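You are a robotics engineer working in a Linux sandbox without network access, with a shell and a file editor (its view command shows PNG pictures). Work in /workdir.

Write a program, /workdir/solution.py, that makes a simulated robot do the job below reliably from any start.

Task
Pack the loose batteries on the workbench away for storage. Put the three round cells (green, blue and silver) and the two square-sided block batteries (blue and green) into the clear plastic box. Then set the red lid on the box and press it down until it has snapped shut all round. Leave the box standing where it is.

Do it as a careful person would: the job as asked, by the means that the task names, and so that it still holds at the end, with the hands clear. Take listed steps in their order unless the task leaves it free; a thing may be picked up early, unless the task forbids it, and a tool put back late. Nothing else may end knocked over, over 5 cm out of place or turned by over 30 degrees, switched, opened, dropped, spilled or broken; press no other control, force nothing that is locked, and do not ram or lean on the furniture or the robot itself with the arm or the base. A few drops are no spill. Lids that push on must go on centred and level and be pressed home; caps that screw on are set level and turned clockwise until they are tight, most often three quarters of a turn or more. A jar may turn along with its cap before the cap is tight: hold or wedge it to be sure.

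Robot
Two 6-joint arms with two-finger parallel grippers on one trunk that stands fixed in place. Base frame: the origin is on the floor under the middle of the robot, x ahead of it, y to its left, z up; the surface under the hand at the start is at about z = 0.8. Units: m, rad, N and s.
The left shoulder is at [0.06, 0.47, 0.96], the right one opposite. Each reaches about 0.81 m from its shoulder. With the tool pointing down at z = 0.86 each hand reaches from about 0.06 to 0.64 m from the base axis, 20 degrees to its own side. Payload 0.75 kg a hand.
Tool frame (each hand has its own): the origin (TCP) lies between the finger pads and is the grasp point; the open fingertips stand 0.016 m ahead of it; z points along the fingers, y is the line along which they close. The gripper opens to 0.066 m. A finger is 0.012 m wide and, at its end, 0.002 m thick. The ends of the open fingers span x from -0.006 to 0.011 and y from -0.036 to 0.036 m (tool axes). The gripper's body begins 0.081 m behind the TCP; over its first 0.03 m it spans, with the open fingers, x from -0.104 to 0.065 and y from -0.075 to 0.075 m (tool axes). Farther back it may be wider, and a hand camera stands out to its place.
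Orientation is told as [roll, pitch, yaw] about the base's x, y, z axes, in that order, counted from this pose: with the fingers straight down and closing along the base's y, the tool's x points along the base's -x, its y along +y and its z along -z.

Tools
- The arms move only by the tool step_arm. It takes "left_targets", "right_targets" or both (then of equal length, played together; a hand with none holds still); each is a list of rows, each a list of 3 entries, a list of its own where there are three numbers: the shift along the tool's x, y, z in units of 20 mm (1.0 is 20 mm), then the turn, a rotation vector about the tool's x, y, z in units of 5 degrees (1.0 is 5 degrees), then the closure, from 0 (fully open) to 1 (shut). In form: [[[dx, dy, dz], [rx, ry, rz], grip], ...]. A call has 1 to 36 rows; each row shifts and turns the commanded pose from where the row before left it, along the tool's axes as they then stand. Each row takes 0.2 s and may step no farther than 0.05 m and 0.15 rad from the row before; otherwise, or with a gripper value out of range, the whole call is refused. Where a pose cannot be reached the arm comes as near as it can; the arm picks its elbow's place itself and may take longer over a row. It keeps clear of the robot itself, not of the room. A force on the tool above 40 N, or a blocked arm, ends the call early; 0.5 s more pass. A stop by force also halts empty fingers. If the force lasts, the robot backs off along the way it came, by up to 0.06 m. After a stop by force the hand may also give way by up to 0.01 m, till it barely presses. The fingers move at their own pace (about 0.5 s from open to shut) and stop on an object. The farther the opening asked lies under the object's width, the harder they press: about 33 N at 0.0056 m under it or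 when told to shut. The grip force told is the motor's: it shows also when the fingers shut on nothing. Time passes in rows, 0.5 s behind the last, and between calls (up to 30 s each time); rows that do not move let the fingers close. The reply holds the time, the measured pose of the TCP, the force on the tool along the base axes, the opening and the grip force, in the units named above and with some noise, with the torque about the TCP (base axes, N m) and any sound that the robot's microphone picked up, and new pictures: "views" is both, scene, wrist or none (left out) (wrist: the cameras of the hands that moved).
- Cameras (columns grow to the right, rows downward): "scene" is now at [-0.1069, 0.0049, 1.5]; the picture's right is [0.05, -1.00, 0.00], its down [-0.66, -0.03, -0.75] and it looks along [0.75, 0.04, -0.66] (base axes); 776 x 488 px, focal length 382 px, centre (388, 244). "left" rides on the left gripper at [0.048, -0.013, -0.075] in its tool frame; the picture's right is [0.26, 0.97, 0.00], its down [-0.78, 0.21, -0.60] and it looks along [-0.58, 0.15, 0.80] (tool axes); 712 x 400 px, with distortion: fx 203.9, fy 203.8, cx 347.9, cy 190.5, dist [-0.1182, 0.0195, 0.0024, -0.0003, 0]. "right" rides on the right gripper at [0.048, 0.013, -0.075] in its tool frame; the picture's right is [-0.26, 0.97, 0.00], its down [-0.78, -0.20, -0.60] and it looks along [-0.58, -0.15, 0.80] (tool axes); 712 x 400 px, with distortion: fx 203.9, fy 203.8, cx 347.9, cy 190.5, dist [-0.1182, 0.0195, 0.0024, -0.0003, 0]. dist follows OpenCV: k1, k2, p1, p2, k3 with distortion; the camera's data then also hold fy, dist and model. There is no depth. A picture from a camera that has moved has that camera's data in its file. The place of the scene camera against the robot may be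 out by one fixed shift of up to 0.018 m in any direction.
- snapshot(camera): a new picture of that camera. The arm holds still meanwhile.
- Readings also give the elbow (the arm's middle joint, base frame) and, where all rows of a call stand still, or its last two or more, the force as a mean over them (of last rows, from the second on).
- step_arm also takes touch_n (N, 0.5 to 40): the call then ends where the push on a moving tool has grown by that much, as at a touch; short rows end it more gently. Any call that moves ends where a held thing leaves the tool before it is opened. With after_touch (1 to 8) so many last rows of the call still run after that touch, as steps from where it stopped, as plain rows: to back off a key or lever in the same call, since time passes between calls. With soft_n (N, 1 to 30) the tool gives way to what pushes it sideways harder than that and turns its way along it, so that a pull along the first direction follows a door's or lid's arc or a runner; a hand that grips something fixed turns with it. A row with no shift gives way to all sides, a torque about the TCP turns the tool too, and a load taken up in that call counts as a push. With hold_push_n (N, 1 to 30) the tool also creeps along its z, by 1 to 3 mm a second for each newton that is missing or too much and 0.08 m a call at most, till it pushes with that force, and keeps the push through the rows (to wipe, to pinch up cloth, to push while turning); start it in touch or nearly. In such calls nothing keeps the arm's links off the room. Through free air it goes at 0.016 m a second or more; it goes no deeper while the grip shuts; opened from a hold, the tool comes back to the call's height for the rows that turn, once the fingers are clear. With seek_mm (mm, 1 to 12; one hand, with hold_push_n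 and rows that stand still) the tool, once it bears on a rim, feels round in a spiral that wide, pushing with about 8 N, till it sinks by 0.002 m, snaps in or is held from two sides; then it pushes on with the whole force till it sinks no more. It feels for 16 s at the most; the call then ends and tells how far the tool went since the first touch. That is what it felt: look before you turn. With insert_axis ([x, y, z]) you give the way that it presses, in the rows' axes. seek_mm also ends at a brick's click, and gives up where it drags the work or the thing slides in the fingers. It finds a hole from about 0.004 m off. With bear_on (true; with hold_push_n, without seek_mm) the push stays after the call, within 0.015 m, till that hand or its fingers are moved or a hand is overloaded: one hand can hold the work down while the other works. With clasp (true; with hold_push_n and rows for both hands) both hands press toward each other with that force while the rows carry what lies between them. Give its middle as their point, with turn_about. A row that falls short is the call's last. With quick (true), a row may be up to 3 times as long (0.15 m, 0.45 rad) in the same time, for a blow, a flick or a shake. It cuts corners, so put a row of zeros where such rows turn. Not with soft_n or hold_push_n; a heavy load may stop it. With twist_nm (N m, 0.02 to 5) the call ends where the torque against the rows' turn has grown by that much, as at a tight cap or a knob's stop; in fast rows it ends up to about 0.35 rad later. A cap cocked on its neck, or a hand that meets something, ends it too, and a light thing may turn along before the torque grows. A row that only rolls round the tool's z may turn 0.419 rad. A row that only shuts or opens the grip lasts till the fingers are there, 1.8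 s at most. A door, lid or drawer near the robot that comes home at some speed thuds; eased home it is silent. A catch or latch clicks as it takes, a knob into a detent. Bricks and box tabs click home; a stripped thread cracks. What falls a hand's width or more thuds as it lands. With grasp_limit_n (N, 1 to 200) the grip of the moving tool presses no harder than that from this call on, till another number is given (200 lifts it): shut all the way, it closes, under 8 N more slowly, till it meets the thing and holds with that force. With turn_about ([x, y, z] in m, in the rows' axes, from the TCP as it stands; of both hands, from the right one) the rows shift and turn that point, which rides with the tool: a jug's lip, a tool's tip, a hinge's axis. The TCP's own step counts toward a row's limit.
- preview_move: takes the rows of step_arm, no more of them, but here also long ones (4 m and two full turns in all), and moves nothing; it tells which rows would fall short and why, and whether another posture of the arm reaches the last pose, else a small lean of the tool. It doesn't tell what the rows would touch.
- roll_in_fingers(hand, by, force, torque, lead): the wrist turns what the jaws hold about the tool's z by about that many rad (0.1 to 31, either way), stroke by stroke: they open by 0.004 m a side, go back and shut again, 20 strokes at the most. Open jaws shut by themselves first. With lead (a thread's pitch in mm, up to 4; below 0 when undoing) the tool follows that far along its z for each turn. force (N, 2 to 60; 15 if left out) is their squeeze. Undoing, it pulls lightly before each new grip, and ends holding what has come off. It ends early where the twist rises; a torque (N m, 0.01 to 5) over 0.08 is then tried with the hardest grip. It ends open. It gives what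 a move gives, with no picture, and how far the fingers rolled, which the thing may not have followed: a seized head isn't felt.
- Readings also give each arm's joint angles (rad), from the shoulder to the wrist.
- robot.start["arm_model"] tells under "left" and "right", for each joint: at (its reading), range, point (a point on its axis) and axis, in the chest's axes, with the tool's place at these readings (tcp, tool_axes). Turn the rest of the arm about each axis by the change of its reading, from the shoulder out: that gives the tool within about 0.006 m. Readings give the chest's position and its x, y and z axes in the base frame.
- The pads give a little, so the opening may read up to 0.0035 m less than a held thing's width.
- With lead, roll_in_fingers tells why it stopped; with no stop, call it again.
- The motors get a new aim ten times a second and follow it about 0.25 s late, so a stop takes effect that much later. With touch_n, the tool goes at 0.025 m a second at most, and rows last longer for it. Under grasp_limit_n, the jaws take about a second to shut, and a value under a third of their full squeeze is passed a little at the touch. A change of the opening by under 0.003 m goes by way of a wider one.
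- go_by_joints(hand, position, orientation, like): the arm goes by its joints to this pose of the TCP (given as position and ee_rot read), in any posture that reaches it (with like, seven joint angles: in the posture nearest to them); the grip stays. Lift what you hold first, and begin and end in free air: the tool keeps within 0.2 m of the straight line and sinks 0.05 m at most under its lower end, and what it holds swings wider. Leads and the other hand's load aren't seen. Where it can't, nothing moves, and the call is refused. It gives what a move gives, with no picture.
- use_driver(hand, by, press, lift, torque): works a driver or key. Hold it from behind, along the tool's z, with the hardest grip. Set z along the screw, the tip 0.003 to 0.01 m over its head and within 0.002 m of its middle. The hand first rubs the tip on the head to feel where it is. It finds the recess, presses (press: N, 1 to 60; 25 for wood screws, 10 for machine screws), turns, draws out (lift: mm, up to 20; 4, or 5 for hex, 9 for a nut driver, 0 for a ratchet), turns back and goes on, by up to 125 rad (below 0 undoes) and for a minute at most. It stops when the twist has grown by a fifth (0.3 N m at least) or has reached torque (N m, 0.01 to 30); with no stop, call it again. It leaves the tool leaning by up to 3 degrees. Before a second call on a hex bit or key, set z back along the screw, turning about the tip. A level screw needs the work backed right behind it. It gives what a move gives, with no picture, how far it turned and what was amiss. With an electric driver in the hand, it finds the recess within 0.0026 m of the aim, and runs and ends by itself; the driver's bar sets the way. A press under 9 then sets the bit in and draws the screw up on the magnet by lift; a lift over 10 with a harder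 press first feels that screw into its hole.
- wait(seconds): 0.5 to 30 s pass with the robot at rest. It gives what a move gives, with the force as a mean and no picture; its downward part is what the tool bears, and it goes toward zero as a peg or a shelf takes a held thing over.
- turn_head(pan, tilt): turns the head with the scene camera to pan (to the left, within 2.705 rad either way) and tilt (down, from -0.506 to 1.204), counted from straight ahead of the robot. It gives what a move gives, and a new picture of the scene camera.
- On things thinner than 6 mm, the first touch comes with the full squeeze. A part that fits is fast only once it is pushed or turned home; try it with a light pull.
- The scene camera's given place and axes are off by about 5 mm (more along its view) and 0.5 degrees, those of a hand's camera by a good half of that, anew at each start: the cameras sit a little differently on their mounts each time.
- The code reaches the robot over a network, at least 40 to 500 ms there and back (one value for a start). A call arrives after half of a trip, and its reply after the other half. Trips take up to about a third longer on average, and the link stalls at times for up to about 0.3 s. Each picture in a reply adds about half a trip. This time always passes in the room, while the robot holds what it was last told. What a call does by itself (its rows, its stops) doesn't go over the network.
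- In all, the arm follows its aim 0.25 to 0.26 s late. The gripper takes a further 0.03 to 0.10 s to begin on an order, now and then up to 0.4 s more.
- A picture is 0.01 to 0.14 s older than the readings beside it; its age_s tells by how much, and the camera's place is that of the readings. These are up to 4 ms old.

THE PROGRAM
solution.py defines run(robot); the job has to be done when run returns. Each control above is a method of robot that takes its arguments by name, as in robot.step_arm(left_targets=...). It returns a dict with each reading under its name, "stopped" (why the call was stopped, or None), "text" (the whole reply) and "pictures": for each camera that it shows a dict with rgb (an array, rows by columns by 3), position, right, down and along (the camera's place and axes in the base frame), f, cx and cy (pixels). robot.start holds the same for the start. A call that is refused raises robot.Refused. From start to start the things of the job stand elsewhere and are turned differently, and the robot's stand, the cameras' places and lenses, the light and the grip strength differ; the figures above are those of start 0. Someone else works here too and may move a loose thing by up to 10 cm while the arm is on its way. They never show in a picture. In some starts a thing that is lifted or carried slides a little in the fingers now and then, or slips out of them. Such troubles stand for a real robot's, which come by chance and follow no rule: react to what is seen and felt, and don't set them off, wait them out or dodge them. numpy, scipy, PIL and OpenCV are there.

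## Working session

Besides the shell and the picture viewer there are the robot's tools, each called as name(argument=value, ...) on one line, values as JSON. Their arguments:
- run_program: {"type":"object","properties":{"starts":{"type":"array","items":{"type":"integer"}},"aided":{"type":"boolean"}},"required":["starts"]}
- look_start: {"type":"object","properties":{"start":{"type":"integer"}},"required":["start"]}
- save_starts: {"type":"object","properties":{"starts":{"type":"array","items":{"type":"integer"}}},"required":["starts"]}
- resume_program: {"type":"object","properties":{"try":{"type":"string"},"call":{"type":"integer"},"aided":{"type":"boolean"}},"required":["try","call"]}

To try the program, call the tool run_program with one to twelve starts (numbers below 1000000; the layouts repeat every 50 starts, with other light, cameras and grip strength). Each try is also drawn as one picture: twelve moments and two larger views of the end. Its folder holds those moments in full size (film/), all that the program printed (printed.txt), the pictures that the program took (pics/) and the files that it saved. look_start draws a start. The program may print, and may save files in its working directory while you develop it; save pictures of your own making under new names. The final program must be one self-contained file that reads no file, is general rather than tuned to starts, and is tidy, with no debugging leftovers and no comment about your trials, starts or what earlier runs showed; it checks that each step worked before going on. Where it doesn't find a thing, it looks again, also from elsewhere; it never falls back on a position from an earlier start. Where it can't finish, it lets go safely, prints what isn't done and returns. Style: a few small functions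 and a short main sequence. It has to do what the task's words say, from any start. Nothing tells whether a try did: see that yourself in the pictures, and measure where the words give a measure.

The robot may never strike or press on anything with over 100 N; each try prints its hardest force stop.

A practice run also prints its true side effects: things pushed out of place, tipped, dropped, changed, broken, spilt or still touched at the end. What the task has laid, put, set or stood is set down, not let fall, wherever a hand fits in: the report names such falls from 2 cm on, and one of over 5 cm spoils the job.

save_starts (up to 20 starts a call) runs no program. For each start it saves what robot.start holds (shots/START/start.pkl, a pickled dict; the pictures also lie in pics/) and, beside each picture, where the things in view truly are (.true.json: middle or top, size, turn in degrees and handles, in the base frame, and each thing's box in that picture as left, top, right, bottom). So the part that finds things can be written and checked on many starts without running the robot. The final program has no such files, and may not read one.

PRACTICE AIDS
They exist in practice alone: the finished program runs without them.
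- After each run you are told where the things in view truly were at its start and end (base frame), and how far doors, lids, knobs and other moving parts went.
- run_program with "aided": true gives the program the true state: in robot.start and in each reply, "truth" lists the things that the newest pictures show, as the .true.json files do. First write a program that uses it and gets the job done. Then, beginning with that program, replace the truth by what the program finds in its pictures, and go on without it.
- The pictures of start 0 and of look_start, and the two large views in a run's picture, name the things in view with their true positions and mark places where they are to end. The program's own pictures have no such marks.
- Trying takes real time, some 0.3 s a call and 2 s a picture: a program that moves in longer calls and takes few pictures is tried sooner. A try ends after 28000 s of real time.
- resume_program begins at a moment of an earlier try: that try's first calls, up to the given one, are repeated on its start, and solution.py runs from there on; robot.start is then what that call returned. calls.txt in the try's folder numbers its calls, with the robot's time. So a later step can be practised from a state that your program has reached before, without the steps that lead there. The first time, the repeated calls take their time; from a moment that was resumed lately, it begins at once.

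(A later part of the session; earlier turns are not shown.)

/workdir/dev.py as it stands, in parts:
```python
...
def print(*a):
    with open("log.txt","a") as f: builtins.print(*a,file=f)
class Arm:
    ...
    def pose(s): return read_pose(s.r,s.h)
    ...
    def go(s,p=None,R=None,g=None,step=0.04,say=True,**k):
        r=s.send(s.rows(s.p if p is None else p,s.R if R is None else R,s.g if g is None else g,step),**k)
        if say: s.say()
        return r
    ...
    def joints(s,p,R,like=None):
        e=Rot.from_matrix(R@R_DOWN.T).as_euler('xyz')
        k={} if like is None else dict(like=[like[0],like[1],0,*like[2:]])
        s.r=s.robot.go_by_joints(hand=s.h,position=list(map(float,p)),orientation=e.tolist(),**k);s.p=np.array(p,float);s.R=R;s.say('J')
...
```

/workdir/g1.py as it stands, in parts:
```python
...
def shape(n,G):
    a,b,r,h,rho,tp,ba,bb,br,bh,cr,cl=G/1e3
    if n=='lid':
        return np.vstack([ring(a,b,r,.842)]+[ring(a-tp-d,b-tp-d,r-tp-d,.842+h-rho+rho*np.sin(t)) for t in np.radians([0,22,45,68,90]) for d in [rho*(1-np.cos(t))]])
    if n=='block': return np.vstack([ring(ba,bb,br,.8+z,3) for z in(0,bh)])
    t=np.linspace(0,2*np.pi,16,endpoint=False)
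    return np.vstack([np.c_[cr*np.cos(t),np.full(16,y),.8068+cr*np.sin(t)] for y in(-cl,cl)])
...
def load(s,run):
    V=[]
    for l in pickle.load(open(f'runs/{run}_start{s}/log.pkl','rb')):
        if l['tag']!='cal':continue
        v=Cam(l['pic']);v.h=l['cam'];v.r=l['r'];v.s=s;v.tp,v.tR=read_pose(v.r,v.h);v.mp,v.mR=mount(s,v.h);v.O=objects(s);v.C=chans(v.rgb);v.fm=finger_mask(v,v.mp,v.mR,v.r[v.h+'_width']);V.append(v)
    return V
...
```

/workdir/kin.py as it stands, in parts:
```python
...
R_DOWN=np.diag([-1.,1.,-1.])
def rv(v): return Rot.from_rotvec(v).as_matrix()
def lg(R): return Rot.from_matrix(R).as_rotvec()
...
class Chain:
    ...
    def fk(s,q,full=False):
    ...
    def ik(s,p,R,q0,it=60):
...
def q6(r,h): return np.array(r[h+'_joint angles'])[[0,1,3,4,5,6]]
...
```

View /workdir/v/a.png

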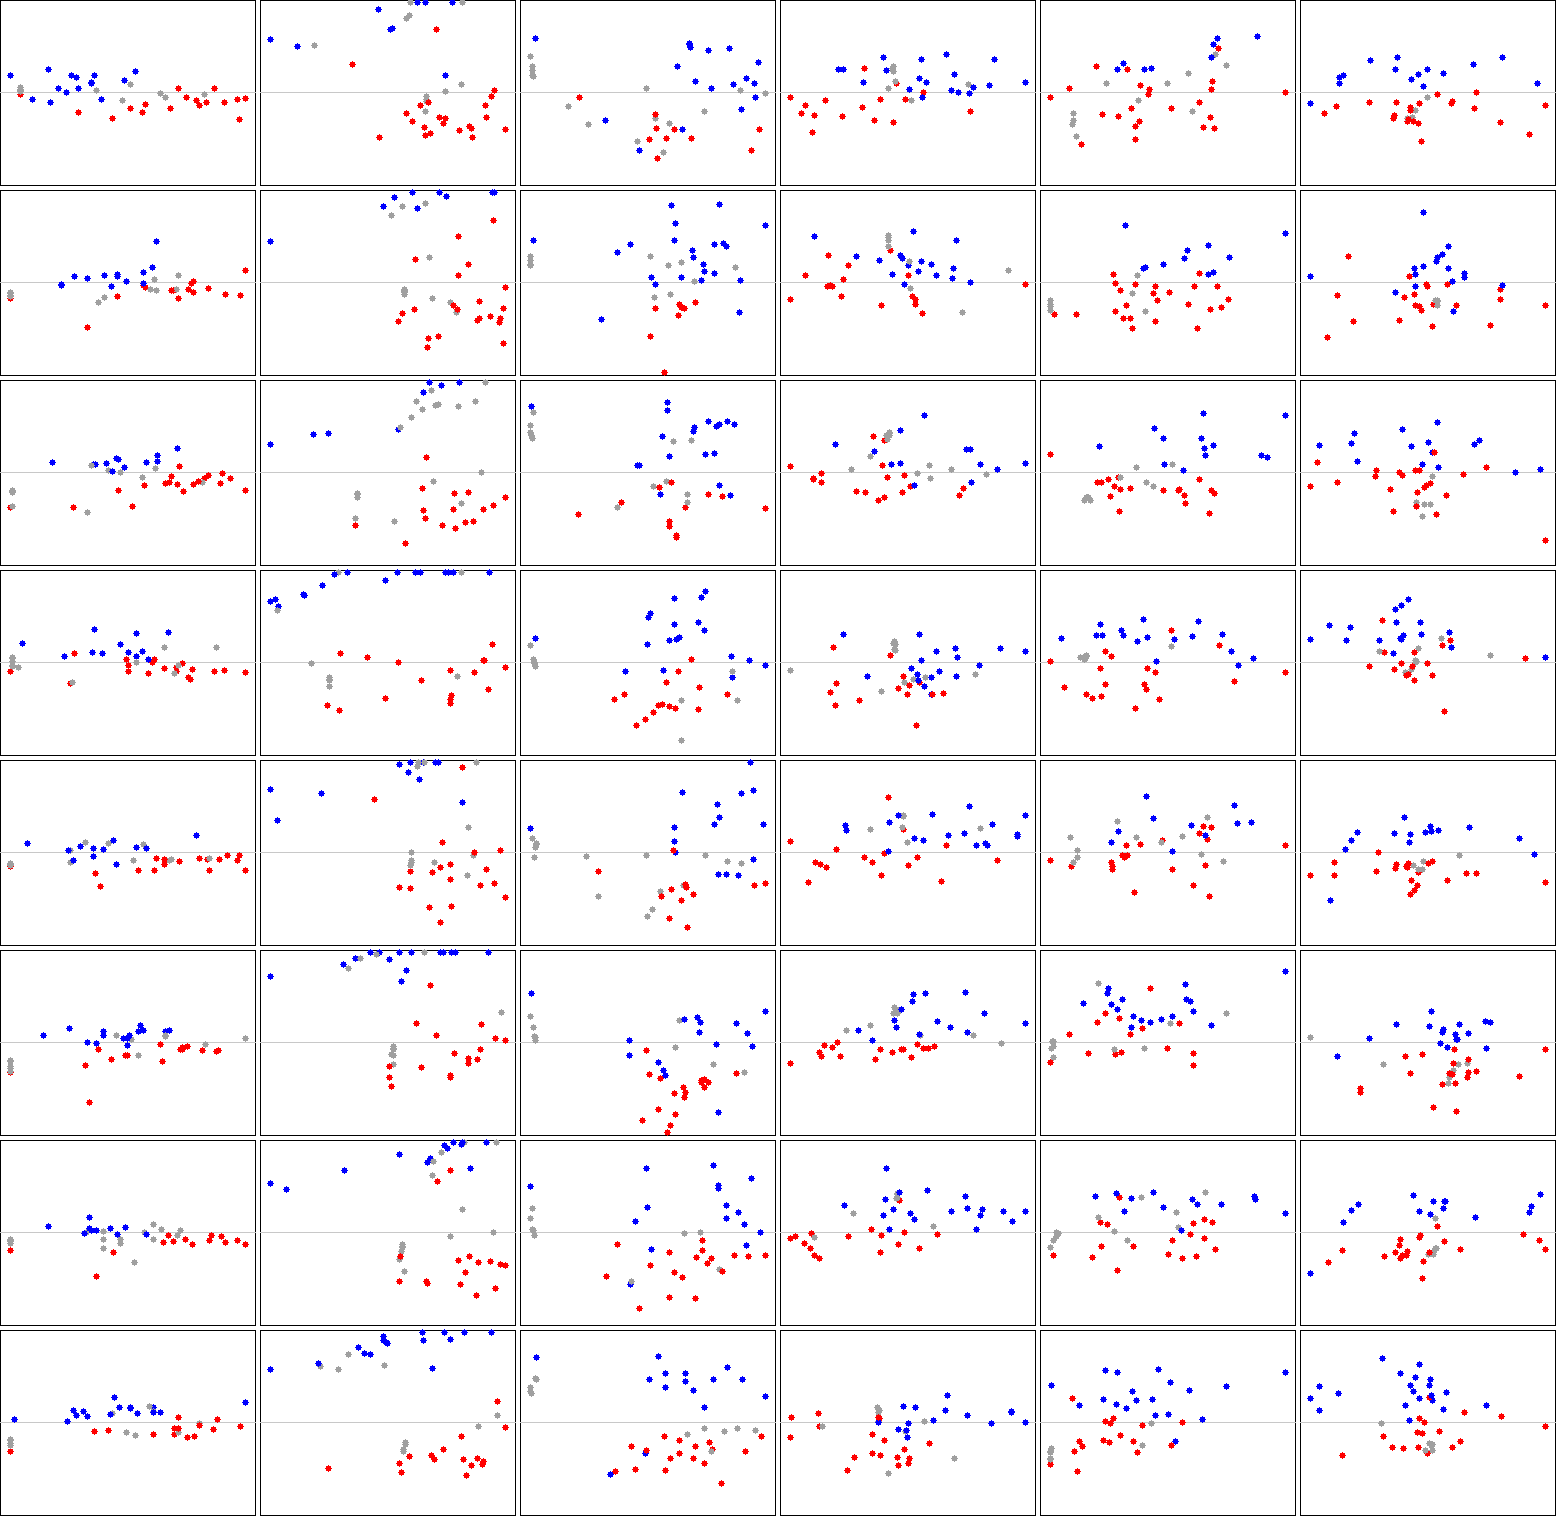

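```bash
cd /workdir && cat > solution.py <<'E'
import sys
sys.path.insert(0,'/workdir')
from dev import *
D=np.radians
def run(robot):
    L,A=Arm(robot,'left'),Arm(robot,'right');out=[]
    L.joints([0.3,0.47,1.08],R_DOWN);A.joints([0.3,-0.47,1.08],R_DOWN)
    for a,sg in((A,-1),(L,1)):
        for p,R in (([0.4,0.42*sg,0.93],R_DOWN),([0.55,0.25*sg,0.97],R_DOWN),([0.45,-0.05*sg,0.95],rv([-0.4*sg,-0.2,0])@R_DOWN),([0.4,0.05*sg,1.0],rv([-1.1*sg,0,0])@R_DOWN)):
            a.joints(p,R);q0,ok=a.chain.ik(a.p,a.R,q6(a.r,a.h))
            for t in(0.04,0.06,0.07,0.08,0.08,0.07,0.06,0.05,0.04,0.03,0.02,0.01,0,0,-0.01,-0.02,-0.01,0,0.01,0.02,0.03,0.04,0.05,0.05,0.05):
                q=q0+t*np.array([.5,1,-1,.7,1,.7]);pp,RR=a.chain.fk(q);a.go(pp,RR,say=False)
                pm,Rm=a.pose();_,_,J,_=a.chain.fk(q,True);e=np.linalg.solve(J,np.r_[pm-pp,lg(Rm@RR.T)])
                print(a.h[0],t,(e*1e3).round(1),((q6(a.r,a.h)-q)*1e3).round(0),a.r[a.h+'_contact_force'],(J.T@np.r_[a.r[a.h+'_contact_force'],a.r[a.h+'_torque']]).round(2))
                out.append((a.h,t,q,e,a.r))
        a.joints([0.3,0.47*sg,1.08],R_DOWN)
    pickle.dump(out,open('out.pkl','wb'))
E
```

```text
(no output)
```

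run_program(starts=[0,4], aided=true)

```text
start 0: the program ran to its end; ended at 174 s after 212 calls; force stops 0; side effects: none; picture: runs/006_start0/film.png
truly, at the start (base frame, m): green rechargeable cell middle [0.5, 0.1, 0.807], turned 0.0 degrees; clear spares box middle [0.382, -0.017, 0.83], turned -171.0 degrees; blue rechargeable cell middle [0.44, 0.1, 0.807], turned 0.0 degrees; silver rechargeable cell middle [0.38, 0.1, 0.807], turned 0.0 degrees; block battery middle [0.545, 0.098, 0.824], turned -146.0 degrees; block battery middle [0.363, -0.104, 0.824], turned 168.0 degrees; lid middle [0.41, -0.24, 0.85], turned -90.0 degrees; steel parts dish middle [0.41, -0.24, 0.821], turned -90.0 degrees; soldering iron cord middle [0.628, -0.045, 0.808]; brass wool tip cleaner middle [0.66, -0.215, 0.814], turned -90.0 degrees; red spare board middle [0.6, 0.095, 0.804], turned -79.0 degrees; circuit board with a cold joint middle [0.65, -0.33, 0.806], turned -84.0 degrees
truly, at the end (base frame, m): green rechargeable cell middle [0.5, 0.1, 0.807], turned 0.0 degrees; clear spares box middle [0.382, -0.017, 0.83], turned -171.0 degrees; blue rechargeable cell middle [0.44, 0.1, 0.807], turned 0.0 degrees; silver rechargeable cell middle [0.38, 0.1, 0.807], turned 0.0 degrees; block battery middle [0.545, 0.098, 0.824], turned -146.0 degrees; block battery middle [0.363, -0.104, 0.824], turned 168.0 degrees; lid middle [0.41, -0.24, 0.85], turned -90.0 degrees; steel parts dish middle [0.41, -0.24, 0.821], turned -90.0 degrees; purple spare board middle [0.595, -0.505, 0.804], turned -113.0 degrees; black spare board middle [0.595, 0.405, 0.804], turned -116.0 degrees
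truly, parts that move: parts scale tare button slides from 0 (shut) to 2 (open) mm: -0 at the start, -0 to -0 on the way, -0 at the end; fan rotor turns from 0 (shut) to 360 (open) degrees: -0 at the start, -0 to -0 on the way, -0 at the end; heat dial turns from -125 (shut) to 125 (open) degrees: -125 at the start, -125 to -125 on the way, -125 at the end; soldering station switch turns from -10 (shut) to 10 (open) degrees: -10 at the start, -10 to -10 on the way, -10 at the end

start 4: the program ran to its end; ended at 265 s after 212 calls; force stops 1, the hardest at 40 N; side effects: none; picture: runs/006_start4/film.png
truly, at the start (base frame, m): green rechargeable cell middle [0.5, 0.2, 0.807], turned 0.0 degrees; clear spares box middle [0.411, 0.044, 0.83], turned 154.0 degrees; blue rechargeable cell middle [0.44, 0.2, 0.807], turned 0.0 degrees; silver rechargeable cell middle [0.38, 0.2, 0.807], turned 0.0 degrees; block battery middle [0.561, 0.082, 0.824], turned -128.0 degrees; block battery middle [0.554, -0.061, 0.824], turned -131.0 degrees; lid middle [0.41, -0.14, 0.85], turned -90.0 degrees; steel parts dish middle [0.41, -0.14, 0.821], turned -90.0 degrees; red spare board middle [0.6, 0.195, 0.804], turned -79.0 degrees; brass wool tip cleaner middle [0.66, -0.115, 0.814], turned -90.0 degrees; soldering iron cord middle [0.628, 0.055, 0.808]; circuit board with a cold joint middle [0.65, -0.23, 0.806], turned -84.0 degrees; touch stylus middle [0.681, 0.331, 0.804], turned 104.0 degrees; marker pen middle [0.66, 0.43, 0.809], turned -20.0 degrees; black spare board middle [0.595, 0.505, 0.804], turned -116.0 degrees; soldering iron middle [0.75, -0.035, 0.838], turned 90.0 degrees
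truly, at the end (base frame, m): green rechargeable cell middle [0.5, 0.2, 0.807], turned 0.0 degrees; clear spares box middle [0.411, 0.044, 0.83], turned 154.0 degrees; blue rechargeable cell middle [0.44, 0.2, 0.807], turned 0.0 degrees; silver rechargeable cell middle [0.38, 0.2, 0.807], turned 0.0 degrees; block battery middle [0.561, 0.082, 0.824], turned -128.0 degrees; block battery middle [0.554, -0.061, 0.824], turned -131.0 degrees; black spare board middle [0.595, 0.505, 0.804], turned -116.0 degrees; purple spare board middle [0.595, -0.405, 0.804], turned -113.0 degrees; lid middle [0.41, -0.14, 0.85], turned -90.0 degrees; steel parts dish middle [0.41, -0.14, 0.821], turned -90.0 degrees; parts scale tare button middle [0.624, -0.625, 0.819], slid to -0.0 (shut 0.0, open 0.002); marker pen middle [0.66, 0.43, 0.809], turned -20.0 degrees
truly, parts that move: parts scale tare button slides from 0 (shut) to 2 (open) mm: -0 at the start, -0 to -0 on the way, -0 at the end; fan rotor turns from 0 (shut) to 360 (open) degrees: -0 at the start, -0 to -0 on the way, -0 at the end; heat dial turns from -125 (shut) to 125 (open) degrees: -125 at the start, -125 to -125 on the way, -125 at the end
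```

```bash
cd /workdir && sed -n 29,54p runs/006_start0/log.txt | cut -c1-170; python3 -c "
import pickle,numpy as np
from kin import *
np.set_printoptions(precision=1,suppress=True,linewidth=200)
d0=pickle.load(open('shots/0/start.pkl','rb'))
for s in (0,4):
  O=pickle.load(open(f'runs/006_start{s}/out.pkl','rb'))
  for i in range(0,len(O),25):
    E=np.array([o[3] for o in O[i:i+25]])*1e3;a=E[[2,3,22]].mean(0);b=E[[12,14,15]].mean(0);c=Chain(d0,O[i][0]);p,R,J,pt=c.fk(O[i][2],True)
    print(s,O[i][0][0],'half',abs(a-b)/2,'mid',(a+b)/2,'reach %.2f %.2f %.2f'%tuple(np.linalg.norm((x-pt[1])[:2]) for x in (pt[2],pt[4],p)))
"
```

```text
J r 25.9 p [ 0.549  -0.252   0.9628] e [-1.  -2.  -7.2] [-0.1  0.9 -0.1] F [-23.1, -10.1, -6.2] q [0.42 0.7  0.84 0.   1.62 0.42] w 0.066 0.2  
r 0.04 [-1.7  5.9  8.2 -7.5 -1.6 -5.5] [-2.  7.  7. -7. -2. -4.] [-23.9, -11.8, -5.6] [-0.04  2.55  6.05 -0.19  4.84 -0.06]
r 0.06 [-6.   7.7  4.3 -2.4  0.2 -9.7] [-5.  8.  6. -2. -1. -9.] [-24.0, -12.1, -7.0] [ 0.03  3.43  6.48 -0.23  4.85 -0.03]
r 0.07 [-3.6  5.7  6.8 -4.8 -0.4 -8.7] [-5.  7.  7. -4. -3. -9.] [-23.3, -11.8, -5.6] [ 0.1   2.69  5.88 -0.23  4.66 -0.02]
r 0.08 [-6.3  5.2 10.1 -4.5 -3.5 -3.6] [-6.  7.  9. -5. -4. -2.] [-23.9, -13.1, -6.2] [-0.24  3.19  6.34 -0.36  4.96 -0.04]
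r 0.08 [-5.6  7.1  7.2 -4.4 -2.6 -2.8] [-5.  9.  5. -4. -2. -2.] [-24.4, -12.3, -5.8] [ 0.25  2.88  6.14 -0.18  4.89 -0.04]
r 0.07 [-0.1 18.6 -7.5  2.5 10.7  4.8] [-0. 21. -8.  3. 11.  5.] [-7.5, -2.6, 0.0] [ 0.62  0.1   1.49  0.2   1.62 -0.02]
r 0.06 [ 1.5 28.7 -9.5  3.7  7.6  2.3] [  2.  31. -11.   3.   7.   1.] [8.5, 3.3, 2.3] [-0.47 -0.98 -2.03 -0.04 -1.5   0.01]
r 0.05 [  2.   38.1 -16.3   3.8  13.9   1.8] [  2.  39. -18.   5.  14.   3.] [16.5, 8.7, 4.2] [ 0.23 -1.87 -4.2   0.3  -3.27  0.03]
r 0.04 [  4.   46.9 -18.5   2.9  15.7   6.7] [  5.  49. -23.   3.  17.   7.] [21.6, 10.7, 4.0] [ 0.08 -1.67 -5.1   0.2  -4.32  0.03]
r 0.03 [ 1.2 50.2  1.7  6.5  1.3  5.1] [ 1. 55. -5.  7.  4.  5.] [28.4, 13.9, 3.4] [ 0.17 -1.27 -6.31  0.23 -5.83  0.02]
r 0.02 [ 3.3 52.9 -2.7 -0.7  7.5  8.1] [ 3. 57. -8. -0.  9.  8.] [29.5, 14.2, 3.6] [ 0.16 -1.32 -6.6   0.19 -6.09  0.04]
r 0.01 [ 3.6 51.9 -4.1  0.8 10.1  1.2] [  4.  56. -11.   2.  14.   1.] [28.4, 14.1, 3.5] [ 0.49 -1.2  -6.39  0.29 -5.88  0.04]
r 0 [ 5.2 47.3  3.6  0.2  6.   4.6] [ 4. 52. -3.  2.  8.  5.] [27.8, 13.5, 3.3] [ 0.48 -1.04 -6.21  0.26 -5.75  0.02]
r 0 [ 4.4 43.4  9.1  0.8  1.   3.9] [ 4. 47.  2. -0.  3.  5.] [27.2, 12.6, 4.0] [ 0.16 -1.39 -6.21  0.15 -5.53  0.03]
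r -0.01 [ 3.7 42.9  9.4  3.1  1.1  7.3] [ 4. 48.  1.  4.  4.  7.] [27.8, 12.7, 2.7] [ 0.19 -0.63 -5.95  0.14 -5.67  0.04]
r -0.02 [ 2.9 43.3 11.9  5.7 -1.   6.6] [ 2. 50.  3.  7.  2.  7.] [28.4, 13.2, 3.9] [ 0.43 -1.19 -6.46  0.26 -5.83  0.04]
r -0.01 [ -2.3  32.   23.   -1.  -10.8  -0.8] [-3. 36. 16. -0. -8. -0.] [6.7, 2.3, -4.2] [-0.28  1.95 -0.41 -0.17 -1.79 -0.04]
r 0 [ -1.8  22.2  27.9  -5.1 -14.9  -2.4] [ -1.  26.  23.  -5. -13.  -2.] [-9.3, -5.0, -7.0] [-0.36  3.2   3.57 -0.26  1.65 -0.04]
r 0.01 [-3.2 13.4 13.9 -3.3 -4.8 -5.2] [-3. 16.  9. -4. -2. -4.] [-19.5, -10.7, -6.8] [-0.86  3.06  5.65 -0.45  4.   -0.  ]
r 0.02 [-3.2  5.7 17.6 -1.3 -8.3 -4.7] [-3.  8. 17. -0. -8. -6.] [-22.4, -11.5, -5.4] [-0.49  2.34  5.76 -0.32  4.57 -0.01]
r 0.03 [-4.   6.3 14.7 -2.1 -5.6 -7. ] [-4.  7. 15. -2. -6. -7.] [-23.9, -11.6, -6.0] [-0.04  2.74  6.21 -0.24  4.87 -0.06]
r 0.04 [-4.3  9.5  9.4 -3.3 -3.  -0.8] [-4. 11.  9. -4. -4. -0.] [-23.9, -11.7, -6.1] [-0.05  2.85  6.22 -0.19  4.85  0.  ]
r 0.05 [-3.  10.5  7.3 -4.5 -1.3  1.1] [-4. 13.  5. -4.  0.  1.] [-24.6, -11.4, -6.0] [ 0.4   2.81  6.23 -0.06  4.9  -0.03]
r 0.05 [-2.3 11.6  5.3 -4.6 -0.4  0.8] [-2. 13.  3. -4.  2.  1.] [-24.1, -12.5, -5.8] [-0.26  2.72  6.19 -0.29  4.92 -0.02]
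r 0.05 [-2.2 11.9  4.4 -4.6  0.2  0.9] [-2. 13.  3. -4.  2.  1.] [-22.9, -11.1, -5.4] [ 0.16  2.52  5.78 -0.15  4.61 -0.05]
0 r half [ 2.8 18.3  8.7  2.5  7.4  1.3] mid [-1.2 18.5  5.5  0.4 -1.  -3. ] reach 0.08 0.36 0.35
0 r half [ 4.1 18.7  0.1  3.8  1.9  4.9] mid [-0.2 25.8  8.2 -0.8  0.2  1.2] reach 0.25 0.54 0.54
0 r half [ 2.8 19.8  2.1  4.2  1.5  2.8] mid [ 1.3 25.8 13.7 -3.2 -1.1  3.8] reach 0.27 0.57 0.65
0 r half [ 1.5 19.3  5.3  3.7  6.6  0.8] mid [ 0.2 24.6  7.1 -2.1 -1.1 -2.5] reach 0.16 0.43 0.55
0 l half [ 3.5 18.3  8.9  2.6  6.7  3.6] mid [ 0.  15.   7.8 -0.9 -1.7 -1. ] reach 0.08 0.36 0.35
0 l half [ 3.3 20.8  2.8  1.9  4.9  5.9] mid [ 0.6 26.  10.1 -0.3 -0.7  0.7] reach 0.24 0.54 0.54
0 l half [ 1.  24.6  8.3  4.6  7.3  0.5] mid [ 0.9 28.9 10.5 -0.4 -1.4  0.6] reach 0.27 0.57 0.65
0 l half [ 1.8 22.3  9.1  2.9  7.   1.7] mid [-0.4 25.5  4.5 -5.2 -1.   0.4] reach 0.16 0.43 0.55
4 r half [ 1.7 18.  10.6  3.2  5.4  4.1] mid [-1.3 16.7  7.1  2.6 -1.1 -2.1] reach 0.08 0.36 0.35
4 r half [ 1.7 24.2  8.5  4.3  5.2  3.8] mid [ 0.3 29.2  3.5 -0.9  2.  -0.6] reach 0.25 0.54 0.54
4 r half [ 3.  26.9  6.9  4.4  5.8  5.2] mid [ 3.9 43.4 21.6  4.6 -4.   5.3] reach 0.27 0.57 0.65
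4 r half [ 1.8 20.3  8.   4.1  7.5  0.5] mid [ 0.3 22.3  7.3 -4.1 -0.2  0.5] reach 0.16 0.43 0.55
4 l half [ 4.1 15.7  9.5  2.   6.4  4. ] mid [ 1.  16.4  6.  -2.8 -0.2  1.2] reach 0.08 0.36 0.35
4 l half [ 2.  20.8  6.4  4.3  4.4  3.7] mid [ 1.2 26.5  8.  -1.  -0.4  1.7] reach 0.24 0.54 0.54
4 l half [ 2.2 22.   6.1  2.3  6.1  5.4] mid [ 0.2 24.6 17.3 -1.5 -4.3  0.1] reach 0.27 0.57 0.65
4 l half [ 2.6 19.4  7.7  5.1  4.3  1.6] mid [-0.3 22.1  6.5 -6.6  0.3  2.6] reach 0.16 0.43 0.55
```

```bash
cd /workdir && sed -i 's/;s.p=np.array(p,float);s.R=R;s.say(.J.)/;s.p,s.R=s.pose();s.say("J")/' dev.py && cat > solution.py <<'E'
import sys
sys.path.insert(0,'/workdir')
from dev import *
D=np.radians
def run(robot):
    a=Arm(robot,'right');a.chain=Chain(robot.start,'right');out=[]
    a.go([0.42,-0.12,0.92],R_DOWN);q0,ok=a.chain.ik(a.p,a.R,q6(a.r,a.h))
    for j,st,n in ((2,0.004,14),(1,0.005,14),(4,0.003,10)):
        for t in np.r_[1:n,n:-n//2:-1,-n//2:1,0,0,0]*st:
                q=q0+t*np.eye(6)[j];pp,RR=a.chain.fk(q);a.go(pp,RR,say=False)
                pm,Rm=a.pose();_,_,J,_=a.chain.fk(q,True);e=np.linalg.solve(J,np.r_[pm-pp,lg(Rm@RR.T)])
                out.append((j,t,q,e,a.r))
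    pickle.dump(out,open('out.pkl','wb'))
E
cat > plot.py <<'E'
import cv2,numpy as np
COL=[(255,0,0),(0,160,0),(0,0,255),(200,0,200),(0,160,220),(120,120,120),(0,0,0),(200,200,0)]
def plot(Y,W=1500,H=330,title=''):
    Y=np.array(Y,float);im=np.full((H,W,3),255,np.uint8);lo,hi=np.nanmin(Y),np.nanmax(Y);f=lambda y:int(H-10-(y-lo)/(hi-lo+1e-9)*(H-20))
    st=10**np.floor(np.log10((hi-lo)/2))
    for y in np.arange(np.ceil(lo/st),hi/st)*st: cv2.line(im,(0,f(y)),(W,f(y)),(220,220,220));cv2.putText(im,'%g'%y,(0,f(y)),0,.4,(0,0,0))
    for k in range(Y.shape[1]):
        P=np.array([(int(40+i*(W-50)/len(Y)),f(y)) for i,y in enumerate(Y[:,k])]);cv2.polylines(im,[P],False,COL[k],1,cv2.LINE_AA)
        for p in P: cv2.circle(im,tuple(p),2,COL[k],-1)
    cv2.putText(im,title,(60,15),0,.5,(0,0,0));return im
E
```

```text
(no output)
```

run_program(starts=[0], aided=true)

```text
start 0: the program ran to its end; ended at 94 s after 124 calls; force stops 0; side effects: none; picture: runs/007_start0/film.png
truly, at the start (base frame, m): green rechargeable cell middle [0.5, 0.1, 0.807], turned 0.0 degrees; clear spares box middle [0.382, -0.017, 0.83], turned -171.0 degrees; blue rechargeable cell middle [0.44, 0.1, 0.807], turned 0.0 degrees; silver rechargeable cell middle [0.38, 0.1, 0.807], turned 0.0 degrees; block battery middle [0.545, 0.098, 0.824], turned -146.0 degrees; block battery middle [0.363, -0.104, 0.824], turned 168.0 degrees; lid middle [0.41, -0.24, 0.85], turned -90.0 degrees; steel parts dish middle [0.41, -0.24, 0.821], turned -90.0 degrees; soldering iron cord middle [0.628, -0.045, 0.808]; brass wool tip cleaner middle [0.66, -0.215, 0.814], turned -90.0 degrees; red spare board middle [0.6, 0.095, 0.804], turned -79.0 degrees; circuit board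 with a cold joint middle [0.65, -0.33, 0.806], turned -84.0 degrees
truly, at the end (base frame, m): green rechargeable cell middle [0.5, 0.1, 0.807], turned 0.0 degrees; clear spares box middle [0.382, -0.017, 0.83], turned -171.0 degrees; blue rechargeable cell middle [0.44, 0.1, 0.807], turned 0.0 degrees; silver rechargeable cell middle [0.38, 0.1, 0.807], turned 0.0 degrees; block battery middle [0.545, 0.098, 0.824], turned -146.0 degrees; block battery middle [0.363, -0.104, 0.824], turned 168.0 degrees; lid middle [0.41, -0.24, 0.85], turned -90.0 degrees; steel parts dish middle [0.41, -0.24, 0.821], turned -90.0 degrees; soldering iron cord middle [0.628, -0.045, 0.808]; brass wool tip cleaner middle [0.66, -0.215, 0.814], turned -90.0 degrees; red spare board middle [0.6, 0.095, 0.804], turned -79.0 degrees; soldering iron middle [0.75, -0.135, 0.838], turned 90.0 degrees; circuit board with a cold joint middle [0.65, -0.33, 0.806], turned -84.0 degrees; heat dial middle [0.73, 0.0, 0.83], turned to -125.0 degrees (shut -125.0, open 125.0); solder reel middle [0.745, -0.215, 0.813], turned -78.0 degrees; soldering station switch middle [0.734, 0.038, 0.827], turned to -10.0 degrees (shut -10.0, open 10.0)
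truly, parts that move: heat dial turns from -125 (shut) to 125 (open) degrees: -125 at the start, -125 to -125 on the way, -125 at the end; soldering station switch turns from -10 (shut) to 10 (open) degrees: -10 at the start, -10 to -10 on the way, -10 at the end
```

```bash
cd /workdir && python3 -c "
import pickle
from plot import *
O=pickle.load(open('runs/007_start0/out.pkl','rb'))
ims=[]
for j in (2,1,4):
    ims.append(plot([np.r_[o[3]+np.eye(6)[j]*o[1],o[1]]*1e3 for o in O if o[0]==j],H=400))
cv2.imwrite('v/a.png',np.vstack(ims))
"
```

```text
(no output)
```

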